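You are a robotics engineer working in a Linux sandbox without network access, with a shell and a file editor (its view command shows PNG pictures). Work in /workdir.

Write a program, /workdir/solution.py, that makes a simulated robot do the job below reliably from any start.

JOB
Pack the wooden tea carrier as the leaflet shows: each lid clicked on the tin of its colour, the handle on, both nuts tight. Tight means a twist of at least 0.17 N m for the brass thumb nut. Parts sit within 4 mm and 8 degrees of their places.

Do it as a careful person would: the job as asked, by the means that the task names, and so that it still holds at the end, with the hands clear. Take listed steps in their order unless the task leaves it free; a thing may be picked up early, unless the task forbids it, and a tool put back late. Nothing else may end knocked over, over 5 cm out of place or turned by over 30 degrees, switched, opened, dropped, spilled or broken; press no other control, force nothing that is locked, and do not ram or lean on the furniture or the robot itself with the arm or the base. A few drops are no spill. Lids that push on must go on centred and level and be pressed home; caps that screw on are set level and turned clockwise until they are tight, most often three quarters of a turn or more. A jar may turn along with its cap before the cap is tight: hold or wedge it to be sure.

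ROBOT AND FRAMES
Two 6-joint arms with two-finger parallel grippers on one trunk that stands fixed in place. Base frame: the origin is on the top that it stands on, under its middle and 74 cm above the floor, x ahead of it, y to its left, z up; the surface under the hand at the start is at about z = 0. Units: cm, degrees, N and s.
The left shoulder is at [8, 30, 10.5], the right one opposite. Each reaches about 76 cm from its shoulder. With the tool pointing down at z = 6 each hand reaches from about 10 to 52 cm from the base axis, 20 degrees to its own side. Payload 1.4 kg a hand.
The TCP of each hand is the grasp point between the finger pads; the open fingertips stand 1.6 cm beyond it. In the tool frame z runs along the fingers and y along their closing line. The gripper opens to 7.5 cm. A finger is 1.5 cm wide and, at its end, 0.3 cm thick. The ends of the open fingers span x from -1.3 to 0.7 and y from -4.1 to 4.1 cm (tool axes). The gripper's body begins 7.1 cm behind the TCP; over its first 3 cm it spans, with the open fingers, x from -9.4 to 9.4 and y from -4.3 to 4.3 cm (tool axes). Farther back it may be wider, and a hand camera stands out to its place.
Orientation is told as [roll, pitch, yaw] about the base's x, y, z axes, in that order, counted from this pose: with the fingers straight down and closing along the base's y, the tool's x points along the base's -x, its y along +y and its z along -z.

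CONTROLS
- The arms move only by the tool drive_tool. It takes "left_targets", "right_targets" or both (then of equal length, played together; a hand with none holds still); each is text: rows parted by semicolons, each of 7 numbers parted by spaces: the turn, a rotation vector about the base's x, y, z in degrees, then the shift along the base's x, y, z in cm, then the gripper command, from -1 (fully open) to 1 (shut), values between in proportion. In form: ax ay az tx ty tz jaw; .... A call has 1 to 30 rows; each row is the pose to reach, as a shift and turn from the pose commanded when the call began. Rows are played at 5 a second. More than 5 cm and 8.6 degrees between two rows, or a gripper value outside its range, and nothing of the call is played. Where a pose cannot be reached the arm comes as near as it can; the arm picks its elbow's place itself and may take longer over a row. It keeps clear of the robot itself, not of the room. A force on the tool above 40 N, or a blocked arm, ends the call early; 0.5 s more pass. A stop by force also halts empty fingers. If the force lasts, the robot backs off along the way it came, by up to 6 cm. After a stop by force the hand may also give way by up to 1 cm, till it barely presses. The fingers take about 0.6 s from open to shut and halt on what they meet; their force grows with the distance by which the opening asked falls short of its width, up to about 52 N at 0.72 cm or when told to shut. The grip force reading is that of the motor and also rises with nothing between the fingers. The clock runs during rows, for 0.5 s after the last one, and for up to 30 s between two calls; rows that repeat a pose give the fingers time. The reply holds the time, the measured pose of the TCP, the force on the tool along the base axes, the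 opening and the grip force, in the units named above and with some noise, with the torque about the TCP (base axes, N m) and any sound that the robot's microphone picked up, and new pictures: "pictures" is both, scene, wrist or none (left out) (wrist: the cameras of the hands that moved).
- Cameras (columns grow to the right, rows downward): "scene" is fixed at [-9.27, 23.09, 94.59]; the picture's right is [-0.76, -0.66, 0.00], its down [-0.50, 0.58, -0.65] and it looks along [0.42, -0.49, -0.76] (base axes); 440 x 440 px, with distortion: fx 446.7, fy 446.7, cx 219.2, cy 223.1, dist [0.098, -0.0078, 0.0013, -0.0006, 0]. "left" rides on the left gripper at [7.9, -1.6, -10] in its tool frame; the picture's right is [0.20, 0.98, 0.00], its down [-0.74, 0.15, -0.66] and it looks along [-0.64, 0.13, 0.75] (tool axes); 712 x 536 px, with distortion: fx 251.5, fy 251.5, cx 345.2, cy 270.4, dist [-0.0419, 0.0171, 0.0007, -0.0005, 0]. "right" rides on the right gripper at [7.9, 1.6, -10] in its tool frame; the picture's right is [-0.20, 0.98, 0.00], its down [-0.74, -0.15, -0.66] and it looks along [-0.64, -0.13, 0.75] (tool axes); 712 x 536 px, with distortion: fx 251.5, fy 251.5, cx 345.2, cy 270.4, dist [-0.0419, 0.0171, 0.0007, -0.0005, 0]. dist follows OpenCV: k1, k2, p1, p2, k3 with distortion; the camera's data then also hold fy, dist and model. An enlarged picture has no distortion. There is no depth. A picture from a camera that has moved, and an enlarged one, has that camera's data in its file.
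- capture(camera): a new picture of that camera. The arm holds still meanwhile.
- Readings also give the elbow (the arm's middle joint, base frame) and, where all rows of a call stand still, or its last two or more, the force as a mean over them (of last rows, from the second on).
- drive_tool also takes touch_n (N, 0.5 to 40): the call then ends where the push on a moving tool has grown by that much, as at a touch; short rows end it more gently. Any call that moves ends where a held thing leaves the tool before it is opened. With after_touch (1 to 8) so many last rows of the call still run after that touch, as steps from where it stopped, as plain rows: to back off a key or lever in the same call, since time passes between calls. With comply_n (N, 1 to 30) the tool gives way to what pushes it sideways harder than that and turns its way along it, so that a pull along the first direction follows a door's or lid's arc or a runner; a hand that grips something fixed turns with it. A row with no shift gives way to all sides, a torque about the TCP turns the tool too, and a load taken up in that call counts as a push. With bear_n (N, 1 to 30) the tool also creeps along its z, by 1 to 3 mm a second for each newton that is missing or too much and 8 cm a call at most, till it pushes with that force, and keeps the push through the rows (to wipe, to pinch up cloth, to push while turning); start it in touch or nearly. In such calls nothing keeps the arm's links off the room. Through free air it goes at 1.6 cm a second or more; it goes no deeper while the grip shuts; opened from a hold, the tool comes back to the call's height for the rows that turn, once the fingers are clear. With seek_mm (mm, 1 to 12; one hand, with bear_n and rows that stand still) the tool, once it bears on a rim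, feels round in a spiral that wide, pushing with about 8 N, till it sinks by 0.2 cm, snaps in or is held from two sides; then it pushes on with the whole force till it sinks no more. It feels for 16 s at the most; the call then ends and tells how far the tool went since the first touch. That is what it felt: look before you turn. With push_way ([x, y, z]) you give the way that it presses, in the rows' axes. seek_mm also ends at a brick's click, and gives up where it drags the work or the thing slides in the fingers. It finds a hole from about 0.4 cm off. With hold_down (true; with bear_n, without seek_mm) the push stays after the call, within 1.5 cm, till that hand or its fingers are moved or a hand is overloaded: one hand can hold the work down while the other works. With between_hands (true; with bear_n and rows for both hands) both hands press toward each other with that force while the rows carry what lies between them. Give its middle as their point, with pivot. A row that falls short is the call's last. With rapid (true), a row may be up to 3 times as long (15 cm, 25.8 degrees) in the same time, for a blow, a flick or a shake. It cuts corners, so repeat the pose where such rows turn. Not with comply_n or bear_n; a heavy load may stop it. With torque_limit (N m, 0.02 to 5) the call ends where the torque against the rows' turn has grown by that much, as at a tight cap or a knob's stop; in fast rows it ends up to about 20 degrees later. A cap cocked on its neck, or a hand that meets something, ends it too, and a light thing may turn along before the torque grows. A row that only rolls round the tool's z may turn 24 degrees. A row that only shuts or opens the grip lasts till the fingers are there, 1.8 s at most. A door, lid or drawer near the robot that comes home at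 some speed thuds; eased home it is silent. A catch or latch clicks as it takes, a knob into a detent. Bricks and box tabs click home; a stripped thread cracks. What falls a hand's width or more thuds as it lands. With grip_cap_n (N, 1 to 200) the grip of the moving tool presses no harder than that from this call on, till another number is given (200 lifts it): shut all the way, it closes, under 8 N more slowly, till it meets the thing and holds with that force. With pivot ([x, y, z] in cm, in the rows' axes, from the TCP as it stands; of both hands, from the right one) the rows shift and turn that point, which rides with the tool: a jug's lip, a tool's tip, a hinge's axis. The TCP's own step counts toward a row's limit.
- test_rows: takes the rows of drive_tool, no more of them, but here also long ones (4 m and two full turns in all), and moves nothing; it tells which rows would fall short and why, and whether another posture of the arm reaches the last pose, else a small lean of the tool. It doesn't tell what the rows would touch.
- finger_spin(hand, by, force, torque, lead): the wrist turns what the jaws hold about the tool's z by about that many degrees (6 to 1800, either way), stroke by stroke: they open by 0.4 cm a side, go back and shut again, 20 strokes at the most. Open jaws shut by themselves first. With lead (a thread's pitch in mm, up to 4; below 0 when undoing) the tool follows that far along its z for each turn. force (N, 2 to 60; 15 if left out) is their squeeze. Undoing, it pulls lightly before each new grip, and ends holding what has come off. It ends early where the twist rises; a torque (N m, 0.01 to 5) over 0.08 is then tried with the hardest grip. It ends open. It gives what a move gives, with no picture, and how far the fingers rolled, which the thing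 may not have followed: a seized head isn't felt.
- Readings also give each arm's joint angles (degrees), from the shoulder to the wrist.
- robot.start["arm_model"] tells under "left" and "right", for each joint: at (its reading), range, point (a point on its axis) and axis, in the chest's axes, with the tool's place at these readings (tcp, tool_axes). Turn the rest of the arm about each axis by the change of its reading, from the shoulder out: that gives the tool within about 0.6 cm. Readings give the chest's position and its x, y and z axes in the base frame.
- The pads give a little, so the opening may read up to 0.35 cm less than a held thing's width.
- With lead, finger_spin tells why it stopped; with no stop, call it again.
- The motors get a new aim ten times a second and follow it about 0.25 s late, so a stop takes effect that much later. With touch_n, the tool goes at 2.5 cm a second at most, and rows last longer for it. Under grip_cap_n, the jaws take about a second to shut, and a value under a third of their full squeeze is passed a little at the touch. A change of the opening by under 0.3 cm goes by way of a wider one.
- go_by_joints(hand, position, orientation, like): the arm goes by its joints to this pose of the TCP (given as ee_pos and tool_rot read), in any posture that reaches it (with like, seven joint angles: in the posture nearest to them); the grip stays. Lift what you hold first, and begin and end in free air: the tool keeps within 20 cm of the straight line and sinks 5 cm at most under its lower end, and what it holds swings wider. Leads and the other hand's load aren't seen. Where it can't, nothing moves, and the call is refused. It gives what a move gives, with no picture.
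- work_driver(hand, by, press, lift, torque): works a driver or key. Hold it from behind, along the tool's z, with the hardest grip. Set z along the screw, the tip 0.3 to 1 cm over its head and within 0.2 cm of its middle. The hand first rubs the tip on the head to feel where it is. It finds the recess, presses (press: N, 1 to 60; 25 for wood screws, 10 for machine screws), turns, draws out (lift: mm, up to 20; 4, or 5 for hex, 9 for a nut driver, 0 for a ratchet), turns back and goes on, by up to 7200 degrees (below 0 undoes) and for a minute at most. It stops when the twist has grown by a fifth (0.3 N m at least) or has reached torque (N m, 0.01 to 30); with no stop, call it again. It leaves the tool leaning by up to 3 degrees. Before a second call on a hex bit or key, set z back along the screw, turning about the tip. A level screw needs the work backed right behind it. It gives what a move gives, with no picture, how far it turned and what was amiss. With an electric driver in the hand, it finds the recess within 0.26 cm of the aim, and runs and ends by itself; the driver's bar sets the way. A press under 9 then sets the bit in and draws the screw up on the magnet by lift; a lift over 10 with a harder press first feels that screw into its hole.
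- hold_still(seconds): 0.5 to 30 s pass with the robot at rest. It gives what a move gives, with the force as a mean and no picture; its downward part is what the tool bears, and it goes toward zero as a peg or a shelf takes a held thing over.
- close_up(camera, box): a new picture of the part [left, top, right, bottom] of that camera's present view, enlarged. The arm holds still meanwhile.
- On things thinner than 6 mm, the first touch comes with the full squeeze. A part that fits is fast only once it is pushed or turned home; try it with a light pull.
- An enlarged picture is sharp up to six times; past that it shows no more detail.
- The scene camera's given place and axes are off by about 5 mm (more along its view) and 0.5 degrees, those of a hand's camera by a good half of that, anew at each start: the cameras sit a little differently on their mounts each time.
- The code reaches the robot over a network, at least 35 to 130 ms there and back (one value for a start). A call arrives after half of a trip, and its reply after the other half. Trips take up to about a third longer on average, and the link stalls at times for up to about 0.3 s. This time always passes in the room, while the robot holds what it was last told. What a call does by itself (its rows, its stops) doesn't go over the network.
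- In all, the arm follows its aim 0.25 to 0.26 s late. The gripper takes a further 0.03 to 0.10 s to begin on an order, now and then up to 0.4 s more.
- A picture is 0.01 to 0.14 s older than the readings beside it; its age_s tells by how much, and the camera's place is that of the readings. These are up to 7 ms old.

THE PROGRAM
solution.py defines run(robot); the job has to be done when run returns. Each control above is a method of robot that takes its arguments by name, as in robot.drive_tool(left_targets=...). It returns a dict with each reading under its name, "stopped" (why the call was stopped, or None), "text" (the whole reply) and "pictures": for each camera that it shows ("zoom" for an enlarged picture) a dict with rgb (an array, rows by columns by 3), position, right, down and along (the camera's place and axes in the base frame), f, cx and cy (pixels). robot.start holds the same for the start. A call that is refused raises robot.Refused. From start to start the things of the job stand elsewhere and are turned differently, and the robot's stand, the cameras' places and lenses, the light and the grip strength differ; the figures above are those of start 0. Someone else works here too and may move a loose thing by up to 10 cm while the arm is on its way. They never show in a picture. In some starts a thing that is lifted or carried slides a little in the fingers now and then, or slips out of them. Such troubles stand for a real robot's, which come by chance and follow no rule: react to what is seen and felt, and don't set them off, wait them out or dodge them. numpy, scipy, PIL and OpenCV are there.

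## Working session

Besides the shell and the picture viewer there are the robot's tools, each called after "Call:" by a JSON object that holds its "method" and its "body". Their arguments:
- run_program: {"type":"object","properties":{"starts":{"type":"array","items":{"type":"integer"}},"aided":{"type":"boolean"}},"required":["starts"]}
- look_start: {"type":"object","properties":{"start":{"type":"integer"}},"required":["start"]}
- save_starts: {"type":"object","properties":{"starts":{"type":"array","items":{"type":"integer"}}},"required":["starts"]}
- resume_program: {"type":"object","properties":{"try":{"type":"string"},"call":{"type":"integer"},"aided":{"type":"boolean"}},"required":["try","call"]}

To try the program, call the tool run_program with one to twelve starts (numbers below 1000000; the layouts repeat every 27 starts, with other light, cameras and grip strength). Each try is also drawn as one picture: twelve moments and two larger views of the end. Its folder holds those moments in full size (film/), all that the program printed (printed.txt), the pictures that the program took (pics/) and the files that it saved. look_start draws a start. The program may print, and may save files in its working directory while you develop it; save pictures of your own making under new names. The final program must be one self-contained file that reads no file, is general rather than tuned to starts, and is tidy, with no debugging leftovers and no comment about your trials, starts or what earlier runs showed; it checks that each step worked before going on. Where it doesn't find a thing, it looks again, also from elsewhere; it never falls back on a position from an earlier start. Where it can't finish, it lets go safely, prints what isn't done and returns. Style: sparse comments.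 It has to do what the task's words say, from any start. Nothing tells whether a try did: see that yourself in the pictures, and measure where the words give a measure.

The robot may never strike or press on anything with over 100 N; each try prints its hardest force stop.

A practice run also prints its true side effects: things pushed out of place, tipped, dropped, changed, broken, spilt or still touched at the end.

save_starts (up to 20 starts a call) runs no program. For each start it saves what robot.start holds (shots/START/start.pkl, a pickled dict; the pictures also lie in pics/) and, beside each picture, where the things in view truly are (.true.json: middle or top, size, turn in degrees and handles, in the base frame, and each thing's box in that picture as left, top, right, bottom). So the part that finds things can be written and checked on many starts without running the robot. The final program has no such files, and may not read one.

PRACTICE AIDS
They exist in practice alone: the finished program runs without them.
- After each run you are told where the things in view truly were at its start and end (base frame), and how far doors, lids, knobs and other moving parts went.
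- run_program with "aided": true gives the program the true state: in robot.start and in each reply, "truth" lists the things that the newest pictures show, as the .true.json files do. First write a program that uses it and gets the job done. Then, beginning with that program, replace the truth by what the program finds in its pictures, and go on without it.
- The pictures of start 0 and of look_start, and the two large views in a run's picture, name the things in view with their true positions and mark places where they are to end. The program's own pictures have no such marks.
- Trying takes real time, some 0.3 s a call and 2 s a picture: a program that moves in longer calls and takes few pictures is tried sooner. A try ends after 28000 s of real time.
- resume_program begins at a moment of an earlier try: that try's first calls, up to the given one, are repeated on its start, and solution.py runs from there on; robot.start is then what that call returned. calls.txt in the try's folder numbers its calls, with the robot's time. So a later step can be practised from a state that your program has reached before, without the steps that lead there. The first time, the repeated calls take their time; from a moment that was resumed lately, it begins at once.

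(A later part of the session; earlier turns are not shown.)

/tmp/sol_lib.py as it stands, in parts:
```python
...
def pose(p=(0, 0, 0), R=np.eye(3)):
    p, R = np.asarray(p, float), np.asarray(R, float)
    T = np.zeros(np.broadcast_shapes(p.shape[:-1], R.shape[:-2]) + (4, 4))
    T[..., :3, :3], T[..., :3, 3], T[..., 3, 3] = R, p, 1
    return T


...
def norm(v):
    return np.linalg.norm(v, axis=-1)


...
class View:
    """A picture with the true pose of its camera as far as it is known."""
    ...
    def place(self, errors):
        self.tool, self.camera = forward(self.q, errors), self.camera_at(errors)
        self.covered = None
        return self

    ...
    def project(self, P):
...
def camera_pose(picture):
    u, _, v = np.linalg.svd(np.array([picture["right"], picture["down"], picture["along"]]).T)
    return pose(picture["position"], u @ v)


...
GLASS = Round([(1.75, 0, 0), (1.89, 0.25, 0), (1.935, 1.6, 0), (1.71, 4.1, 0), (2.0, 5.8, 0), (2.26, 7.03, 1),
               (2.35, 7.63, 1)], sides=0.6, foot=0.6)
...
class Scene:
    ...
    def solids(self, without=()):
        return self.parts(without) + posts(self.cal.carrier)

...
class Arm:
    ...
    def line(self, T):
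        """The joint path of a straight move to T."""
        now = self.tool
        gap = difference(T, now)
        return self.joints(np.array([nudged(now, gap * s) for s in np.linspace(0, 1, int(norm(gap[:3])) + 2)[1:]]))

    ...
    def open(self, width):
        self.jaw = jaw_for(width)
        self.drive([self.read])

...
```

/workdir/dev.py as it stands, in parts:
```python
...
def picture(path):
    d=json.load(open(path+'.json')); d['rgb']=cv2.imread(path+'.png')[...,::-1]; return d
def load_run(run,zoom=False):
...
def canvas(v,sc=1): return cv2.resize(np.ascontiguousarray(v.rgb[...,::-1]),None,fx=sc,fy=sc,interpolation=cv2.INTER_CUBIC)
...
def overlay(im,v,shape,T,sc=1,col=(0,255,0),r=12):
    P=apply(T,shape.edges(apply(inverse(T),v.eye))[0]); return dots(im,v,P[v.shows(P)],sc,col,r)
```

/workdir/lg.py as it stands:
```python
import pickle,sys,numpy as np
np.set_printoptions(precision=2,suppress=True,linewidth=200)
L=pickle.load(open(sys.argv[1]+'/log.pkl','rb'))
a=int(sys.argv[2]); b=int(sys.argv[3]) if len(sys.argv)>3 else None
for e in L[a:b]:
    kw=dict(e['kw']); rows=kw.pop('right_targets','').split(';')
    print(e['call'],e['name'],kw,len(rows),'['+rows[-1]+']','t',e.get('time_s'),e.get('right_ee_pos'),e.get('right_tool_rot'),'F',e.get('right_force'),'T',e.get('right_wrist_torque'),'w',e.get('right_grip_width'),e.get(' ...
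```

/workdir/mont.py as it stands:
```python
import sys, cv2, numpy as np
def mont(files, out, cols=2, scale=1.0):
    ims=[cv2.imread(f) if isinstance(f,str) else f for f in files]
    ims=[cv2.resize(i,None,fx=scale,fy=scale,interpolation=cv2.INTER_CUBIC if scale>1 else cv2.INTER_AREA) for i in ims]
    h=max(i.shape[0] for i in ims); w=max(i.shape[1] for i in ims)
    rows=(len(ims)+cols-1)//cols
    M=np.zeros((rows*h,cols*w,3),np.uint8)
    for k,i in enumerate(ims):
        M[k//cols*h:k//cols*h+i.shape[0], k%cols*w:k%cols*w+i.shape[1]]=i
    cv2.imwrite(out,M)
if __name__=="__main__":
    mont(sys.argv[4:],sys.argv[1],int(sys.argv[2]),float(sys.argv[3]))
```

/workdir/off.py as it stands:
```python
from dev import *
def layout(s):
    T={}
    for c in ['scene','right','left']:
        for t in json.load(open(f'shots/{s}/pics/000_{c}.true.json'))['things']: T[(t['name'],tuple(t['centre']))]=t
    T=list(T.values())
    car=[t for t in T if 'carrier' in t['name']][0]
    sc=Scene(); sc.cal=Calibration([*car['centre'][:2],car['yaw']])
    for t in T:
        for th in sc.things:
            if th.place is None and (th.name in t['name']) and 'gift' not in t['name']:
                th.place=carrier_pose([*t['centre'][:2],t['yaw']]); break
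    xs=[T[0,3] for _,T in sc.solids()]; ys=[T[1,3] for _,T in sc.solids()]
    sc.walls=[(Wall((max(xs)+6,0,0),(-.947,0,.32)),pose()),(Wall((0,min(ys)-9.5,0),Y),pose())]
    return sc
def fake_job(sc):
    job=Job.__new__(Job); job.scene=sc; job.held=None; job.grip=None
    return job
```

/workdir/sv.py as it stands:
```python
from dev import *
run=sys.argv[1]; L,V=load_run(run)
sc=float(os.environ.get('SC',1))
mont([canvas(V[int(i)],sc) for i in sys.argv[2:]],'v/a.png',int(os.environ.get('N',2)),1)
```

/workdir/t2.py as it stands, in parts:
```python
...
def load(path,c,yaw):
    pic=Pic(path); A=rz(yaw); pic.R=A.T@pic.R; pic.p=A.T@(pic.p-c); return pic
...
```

```bash
cd /workdir && grep -n -A48 "CHECKPOINT 1 " runs/015_start14/notes.txt | grep -v settle | cut -c1-170 | head -44; python3 - <<'E'
import pickle,numpy as np
L=pickle.load(open('runs/015_start14/log.pkl','rb'))
for e in L[50:100]:
    if 'right_ee_pos' not in e: continue
    tcp=np.array(e['right_ee_pos'])
    g=[t for t in e.get('truth',[]) if 'glass' in t['name'] and np.linalg.norm((t['centre']-tcp)[:2])<5]
    if g and e['name']=='capture': print(e['call'],tcp,e['right_tool_rot'],e['right_grip_width'],g[0]['centre'],g[0]['tilt'])
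E
```

```text
96:CHECKPOINT 1 call 55 done 1
97-fetch glass picks [0.11 0.   0.   0.   0.   0.   0.   0.   0.56 0.76] puts [ inf  inf  inf  inf  inf  inf  inf  inf 7.92 9.48] -8 0
98-pick glass [ 39.05 -21.9 ] cost 0.56 q [14. 34. 75. 77. 90.  3.] [14. 25. 63. 87. 90.  3.]
99-   cross gap 3.0
100-   locate #22 glass 0.74 yellow [0.08 0.08 0.   0.   0.   0.  ]
101-   locate #23 glass 0.68 None [-0.1  -0.08  0.    0.    0.    0.  ]
105-   shut 4.42 14.5 [-0.04 -0.   -0.05 -0.19 -0.03  0.13]
106-put glass cost 6.81 q [ 13. -23. 134.  74.  90.   6.] [ 12. -37. 118.  87.  90.   5.]
107-   cross gap -0.07
108-   grip #24 0.44 56 [-0.23 -0.01  0.29  0.04  0.94  0.  ] [0.06 0.03 0.07 0.3  0.31 0.04]
109-   carrier #24 0.91 704 [ 0.05  0.09 -0.03  0.07  0.09  0.08] [0.03 0.03 0.04 0.12 0.15 0.12]
110-put glass cost 6.81 q [ 13. -22. 134.  74.  90.   6.] [ 12. -37. 118.  87.  90.   5.]
111-   cross gap 0.36
112-   carrier #25 0.88 468 [-0.17  0.08  0.04  0.17  0.26  0.11] [0.02 0.03 0.03 0.1  0.11 0.11]
113-   grip #25 0.26 35 [-0.07 -0.1  -0.06  0.06 -0.19 -0.  ] [0.05 0.05 0.07 0.46 0.41 0.07]
121-   peck 0 1.2 [0.03 0.09 1.29] [-0.3 -0.5  1.1]
122-   peck 0 0.5 [-0.48  0.11  0.69] [-1.5 -3.2  4.1]
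123-   peck 0 0.05 [-0.54  0.16  0.53] [ 1.3 -1.  13.9]
131-   peck 1 0.06 [-0.26  0.17  0.39] [ 0.   1.8 19. ]
139-   peck 2 0.05 [-0.03 -0.01  0.35] [ 1.8 -2.5 16.3]
140-   carrier #26 0.88 420 [ 0.1   0.05  0.01 -0.01  0.14  0.37] [0.02 0.02 0.03 0.09 0.12 0.11]
141-   grip #26 0.29 40 [-0.18 -0.01  0.1   0.19 -0.98 -0.  ] [0.05 0.03 0.1  0.46 0.41 0.07]
```

```bash
cd /workdir && SC=0.9 python3 sv.py runs/015_start14 23 24 25 26 27 28; python3 lg.py runs/015_start14 62 69 | cut -c1-330
```

```text
62 test_rows {} 7 [2.645 -4.813 0.406 -4.898 -9.476 -8.567 -0.440] t None None None F None T None w None None 
63 test_rows {} 7 [2.391 -4.918 -14.597 -4.821 -9.476 -8.571 -0.440] t None None None F None T None w None None 
64 test_rows {} 7 [2.521 -4.868 -7.096 -4.861 -9.474 -8.569 -0.440] t None None None F None T None w None None 
65 test_rows {} 7 [2.256 -4.964 -22.098 -4.778 -9.483 -8.572 -0.440] t None None None F None T None w None None 
66 test_rows {} 7 [2.115 -5.004 -29.599 -4.733 -9.495 -8.572 -0.440] t None None None F None T None w None None 
67 test_rows {} 7 [-5.203 6.814 -14.480 -4.876 -9.436 -8.832 -0.440] t None None None F None T None w None None 
68 test_rows {} 7 [-5.725 6.337 -7.007 -4.927 -9.406 -8.826 -0.440] t None None None F None T None w None None 
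```

View /workdir/v/a.png

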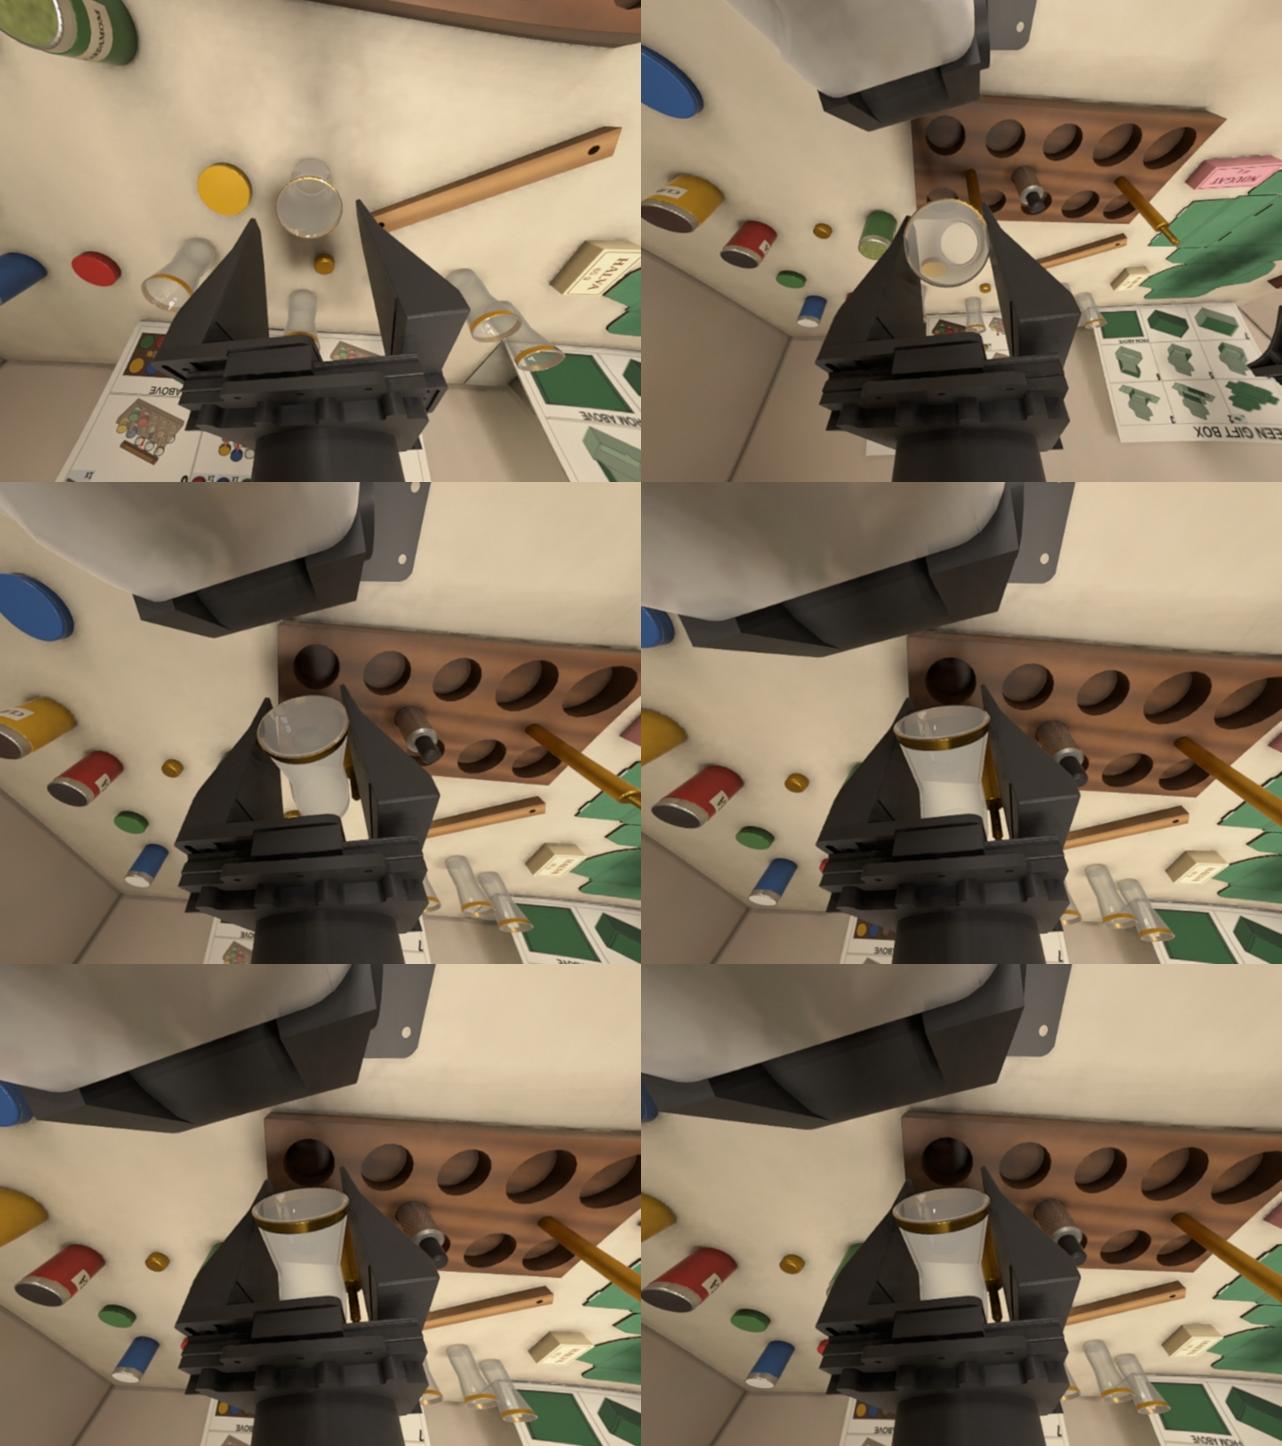

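```bash
cd /workdir && cat > t23.py <<'E'
from off import *
ims=[]
for s in range(0,27):
    d=picture(f'shots/{s}/pics/000_scene'); v=View.__new__(View); v.f=d['f']; v.centre=np.array([d['cx'],d['cy']]); v.dist=d['dist']; v.camera=camera_pose(d)
    xs,ys=np.meshgrid(np.arange(-5,85,0.4),np.arange(-115,-60,0.4)); P=np.stack([xs,ys,0*xs],-1)
    im=cv2.remap(d['rgb'][...,::-1].copy(),v.project(P).astype(np.float32),None,cv2.INTER_LINEAR)
    im=np.uint8(np.clip(im*(150/np.percentile(im,80)),0,255))
    r=min(T[1,3] for _,T in layout(s).solids())
    for y in range(-110,-60,10): cv2.line(im,(0,int((y+115)/.4)),(12,int((y+115)/.4)),(0,255,0))
    cv2.line(im,(0,int((r-9.5+115)/.4)),(60,int((r-9.5+115)/.4)),(0,0,255))
    cv2.putText(im,f'{s} {r:.0f}',(150,15),0,.5,(255,255,0)); ims.append(im)
ims.append(0*im);ims.append(0*im);ims.append(0*im)
cv2.imwrite('v/a.png',np.vstack([np.hstack(ims[i:i+6]) for i in range(0,30,6)]))
E
python3 t23.py
```

```text
(no output)
```

View /workdir/v/a.png

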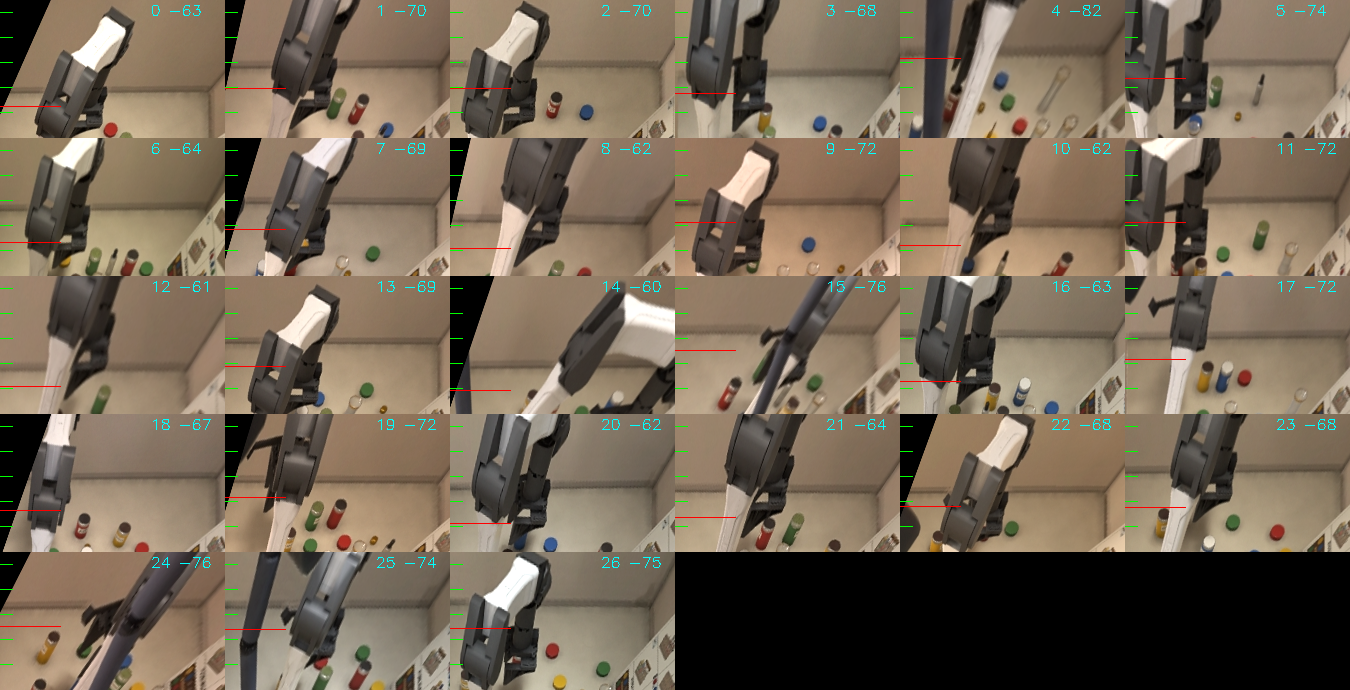

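```bash
cd /workdir && grep -h -B4 -A9 "MISHAP the glass isn't" runs/015_start2/notes.txt | cut -c1-150; grep -h "locate" runs/015_start{2,5,12,14}/notes.txt | awk '{k=$3; s=$4; if(k!="glass"&&k!="infuser"){k=$4; s=$5}; a[k]=a[k]" "s} END{for(i in a)print i,a[i]}' | cut -c1-700; python3 - <<'E'
import pickle
L=pickle.load(open('runs/015_start14/log.pkl','rb'))
print([e['text'] for e in L if e['name']=='test_rows'][:2])
E
```

```text
fetch glass picks [ inf  inf  inf  inf 0.44 0.11 0.   0.    inf  inf] puts [1.65 2.07 2.11 2.54 3.15 4.34 4.63 6.4  3.36 5.09] 24 30
pick glass [ 59.21 -26.35] cost 0.44 q [ 4. 51. 44. 63. 91.  3.] [ 4. 48. 29. 73. 91.  3.]
   cross gap 3.0
   locate #46 glass 0.08 None [ 0.08 -0.04  0.    0.    0.   -0.  ]
MISHAP the glass isn't where it was
CHECKPOINT 6 call 146 done 5
fetch glass picks [ inf  inf  inf  inf 0.37 0.17 0.   0.    inf  inf] puts [1.65 2.07 2.11 2.54 3.15 4.34 4.63 6.4  3.36 5.09] 24 24
pick glass [ 56.49 -12.31] cost 0.37 q [20. 52. 43. 63. 91.  3.] [20. 48. 29. 79. 91.  3.]
   cross gap 3.0
   locate #47 glass 0.88 yellow [ 0.08 -0.09  0.    0.    0.    0.  ]
   locate #48 glass 0.88 yellow [-0.    0.07  0.    0.    0.    0.  ]
      settle [-0.03 -0.01 -0.42] 0.2
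      settle [0.1  0.06 0.07] 0.2
      settle [0.05 0.02 0.01] 0.2
tin  0.78 0.79 0.6 0.0 0.64 0.74 0.63 0.69 0.64 0.65 0.72 0.81 0.76 0.78 0.78 0.74 0.79 0.79 0.84 0.74 0.76 0.0 0.58 0.75 0.56 0.78 0.75 0.85 0.71 0.74 0.78 0.8 0.71 0.74
lid  0.91 0.9 0.85 0.87 0.96 0.93 0.89 0.89 0.86 0.87 0.95 0.96 0.82 0.86 0.88 0.91 0.83 0.81 0.91 0.93 0.93 0.85 0.89
infuser  0.86 0.84 0.7 0.91 0.87 0.61 0.43 0.82 0.86 0.9 0.83 0.78 0.73
glass  0.61 0.74 0.7 0.7 0.7 0.61 0.76 0.73 0.73 0.69 0.08 0.88 0.88 0.74 0.74 0.72 0.75 0.88 0.78 0.87 0.7 0.76 0.76 0.83 0.75 0.75 0.81 0.86 0.88 0.76 0.78 0.74 0.76 0.65 0.71 0.73 0.1 0.09 0.64 0.81 0.81 0.78 0.79 0.72 0.74 0.68 0.63 0.68 0.73 0.77 0.73 0.49 0.77 0.76 0.76 0.76 0.45 0.1 0.85 0.84 0.9 0.9 0.74 0.74 0.76 0.82 0.85 0.78
['every row is in reach', 'every row is in reach']
```

```bash
cd /workdir && grep -h -B1 -A3 "MISHAP" runs/015_start{2,5,12,14}/notes.txt | grep -e locate -e MISHAP -e cand | cut -c1-120; grep -h -A3 "cand glass" runs/015_start2/notes.txt | sed -n 1,24p | cut -c1-80; python3 - <<'E'
import os; os.chdir('/workdir')
from dev import *
import pickle
L,V=load_run('runs/015_start2'); c=pickle.load(open('runs/015_start2/ckpt.pkl','rb'))[6]
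v=V[46].place(c['state'][:-3]); im=overlay(canvas(v,1.5),v,GLASS,pose([59.21,-26.35,0]),1.5)
cv2.imwrite('v/a.png',im)
E
```

```text
   locate #46 glass 0.08 None [ 0.08 -0.04  0.    0.    0.   -0.  ]
MISHAP the glass isn't where it was
   locate #68 green tin 0.0 None [ 0.06 -0.04  0.    0.    0.    0.  ]
MISHAP the green tin isn't where it was
   locate #20 infuser 0.43 black [ 0.02 -0.02  0.    0.    0.    0.  ]
MISHAP the infuser isn't where it was
   locate #88 green tin 0.0 None [0. 0. 0. 0. 0. 0.]
MISHAP the green tin isn't where it was
MISHAP the green tin can't be reached
MISHAP the green tin can't be reached
MISHAP the green tin can't be reached
MISHAP the green tin can't be reached
   locate #41 glass 0.09 None [ 0.2 -0.   0.   0.   0.   0. ]
MISHAP the glass isn't where it was
MISHAP the red tin can't be put in place in this grip
MISHAP the red tin can't be put in place in this grip
MISHAP the red tin can't be put in place in this grip
MISHAP the red tin can't be put in place in this grip
MISHAP the red tin can't be put in place in this grip
   locate #49 glass 0.1 None [0.01 0.09 0.   0.   0.   0.  ]
MISHAP the glass isn't where it was
   cand glass [ 56.49 -12.31] 0.87 yellow
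   cand glass [ 43.98 -19.54] 0.8 yellow
   cand glass [ 59.21 -26.35] 0.76 yellow
   cand glass [ 48.31 -27.54] 0.75 yellow
   cand glass [ 55.39 -43.47] 0.72 yellow
   cand glass [ 47.65 -37.55] 0.71 yellow
   cand glass [  7.74 -31.1 ] 0.34 None
   cand glass [ 10.38 -53.63] 0.3 None
   cand glass [  8.69 -36.83] 0.26 None
   cand glass [ 55.96 -54.79] 0.26 yellow
   cand glass [-12.47 -45.74] 0.26 None
   cand glass [40.88  7.6 ] 0.25 green
   cand glass [54.71 12.86] 0.22 green
   cand glass [ 48.01 -66.51] 0.22 None
   cand glass [-11.59 -37.02] 0.21 yellow
   cand glass [-12.44 -41.21] 0.19 yellow
   cand infuser [ 57.51 -35.59] 0.91 black
   cand infuser [ -7.13 -44.2 ] 0.28 None
   cand infuser [-13.96 -48.16] 0.19 None
--
   cand glass [ 59.28 -26.45] 0.76 yellow
   cand glass [ 59.86 -30.86] 0.27 None
   cand glass [ 58.6  -21.01] 0.24 None
   cand glass [ 59.75 -37.9 ] 0.2 None
```

View /workdir/v/a.png

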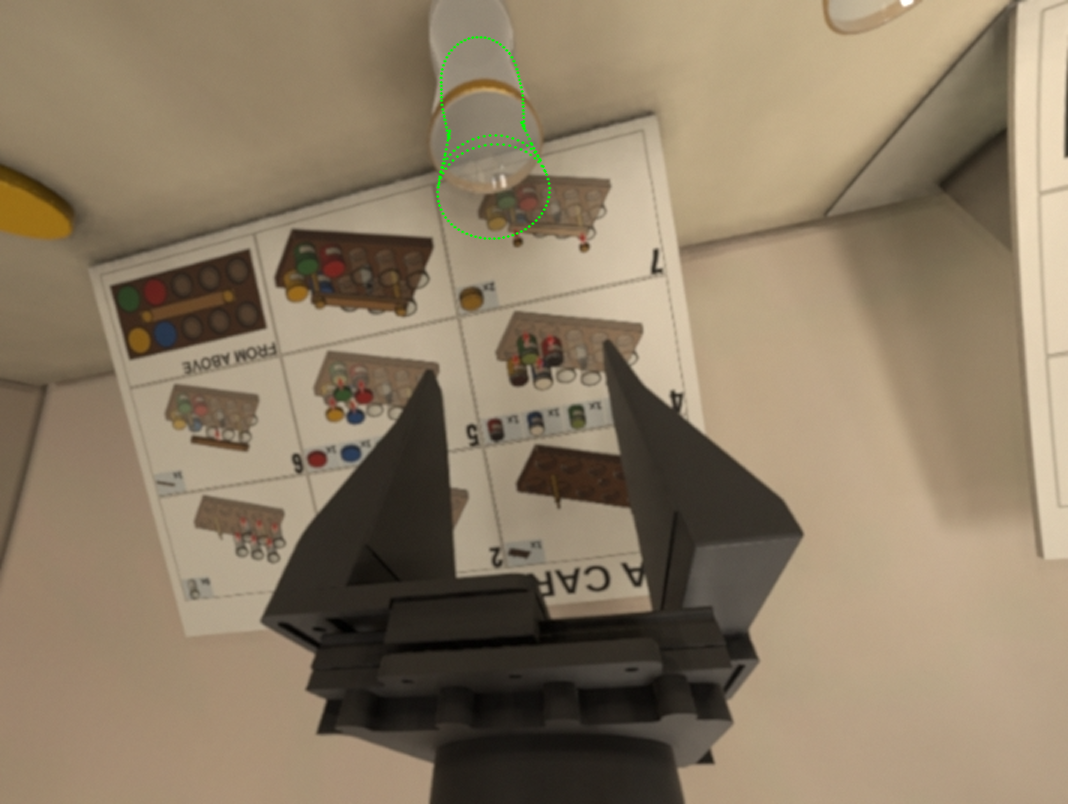

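```bash
cd /workdir && python3 - <<'E'
from dev import *
L,V=load_run('runs/015_start2'); v=V[46]; k=v.entry['call']
print(v.q, v.entry['pictures']['right'].get('age_s'))
for e in L[k-2:k+2]:
    print(e['call'],e['name'],e.get('time_s'),e.get('right_ee_pos'),e.get('right_tool_rot'),e.get('right_joint angles'),e.get('right_force'),len(e['kw'].get('right_targets','').split(';')),e['text'][:200].split('\n')[0])
print(L[k-1]['kw']['right_targets'].split(';')[-4:])
print([t['centre'] for t in v.entry['truth'] if 'glass' in t['name']])
E
```

```text
[ 4.207 50.535 24.435 75.955 91.26   2.851] 0.029
144 capture None None None None None 1 taken
145 drive_tool 256.4 [58.16, -26.31, 16.35] [0.3, -29.1, 1.0] [4.2, 50.2, 0.0, 25.1, 75.7, 91.3, 2.8] [4.9, 0.4, 1.7] 11 time_s: 256.4
146 capture None None None None None 1 taken
147 drive_tool 260.7 [53.23, -13.25, 16.62] [0.6, -25.4, 16.4] [19.5, 48.3, 0.0, 26.6, 79.8, 90.8, 2.8] [-4.7, -1.5, -2.0] 8 time_s: 260.7
['-0.334 -10.631 12.186 21.195 3.104 1.480 -0.653', '-0.477 -12.331 14.083 23.771 3.783 0.568 -0.653', '-0.561 -13.224 15.073 25.000 4.150 -0.011 -0.653', '-0.561 -13.224 15.073 25.000 4.150 -0.011 -0.653']
[[24.9, -18.1, 4.6], [58.3, -26.2, 3.8], [25.1, -24.3, 4.6], [24.9, -30.5, 4.6], [33.1, -30.5, 4.6], [55.4, -12.3, 3.8]]
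```

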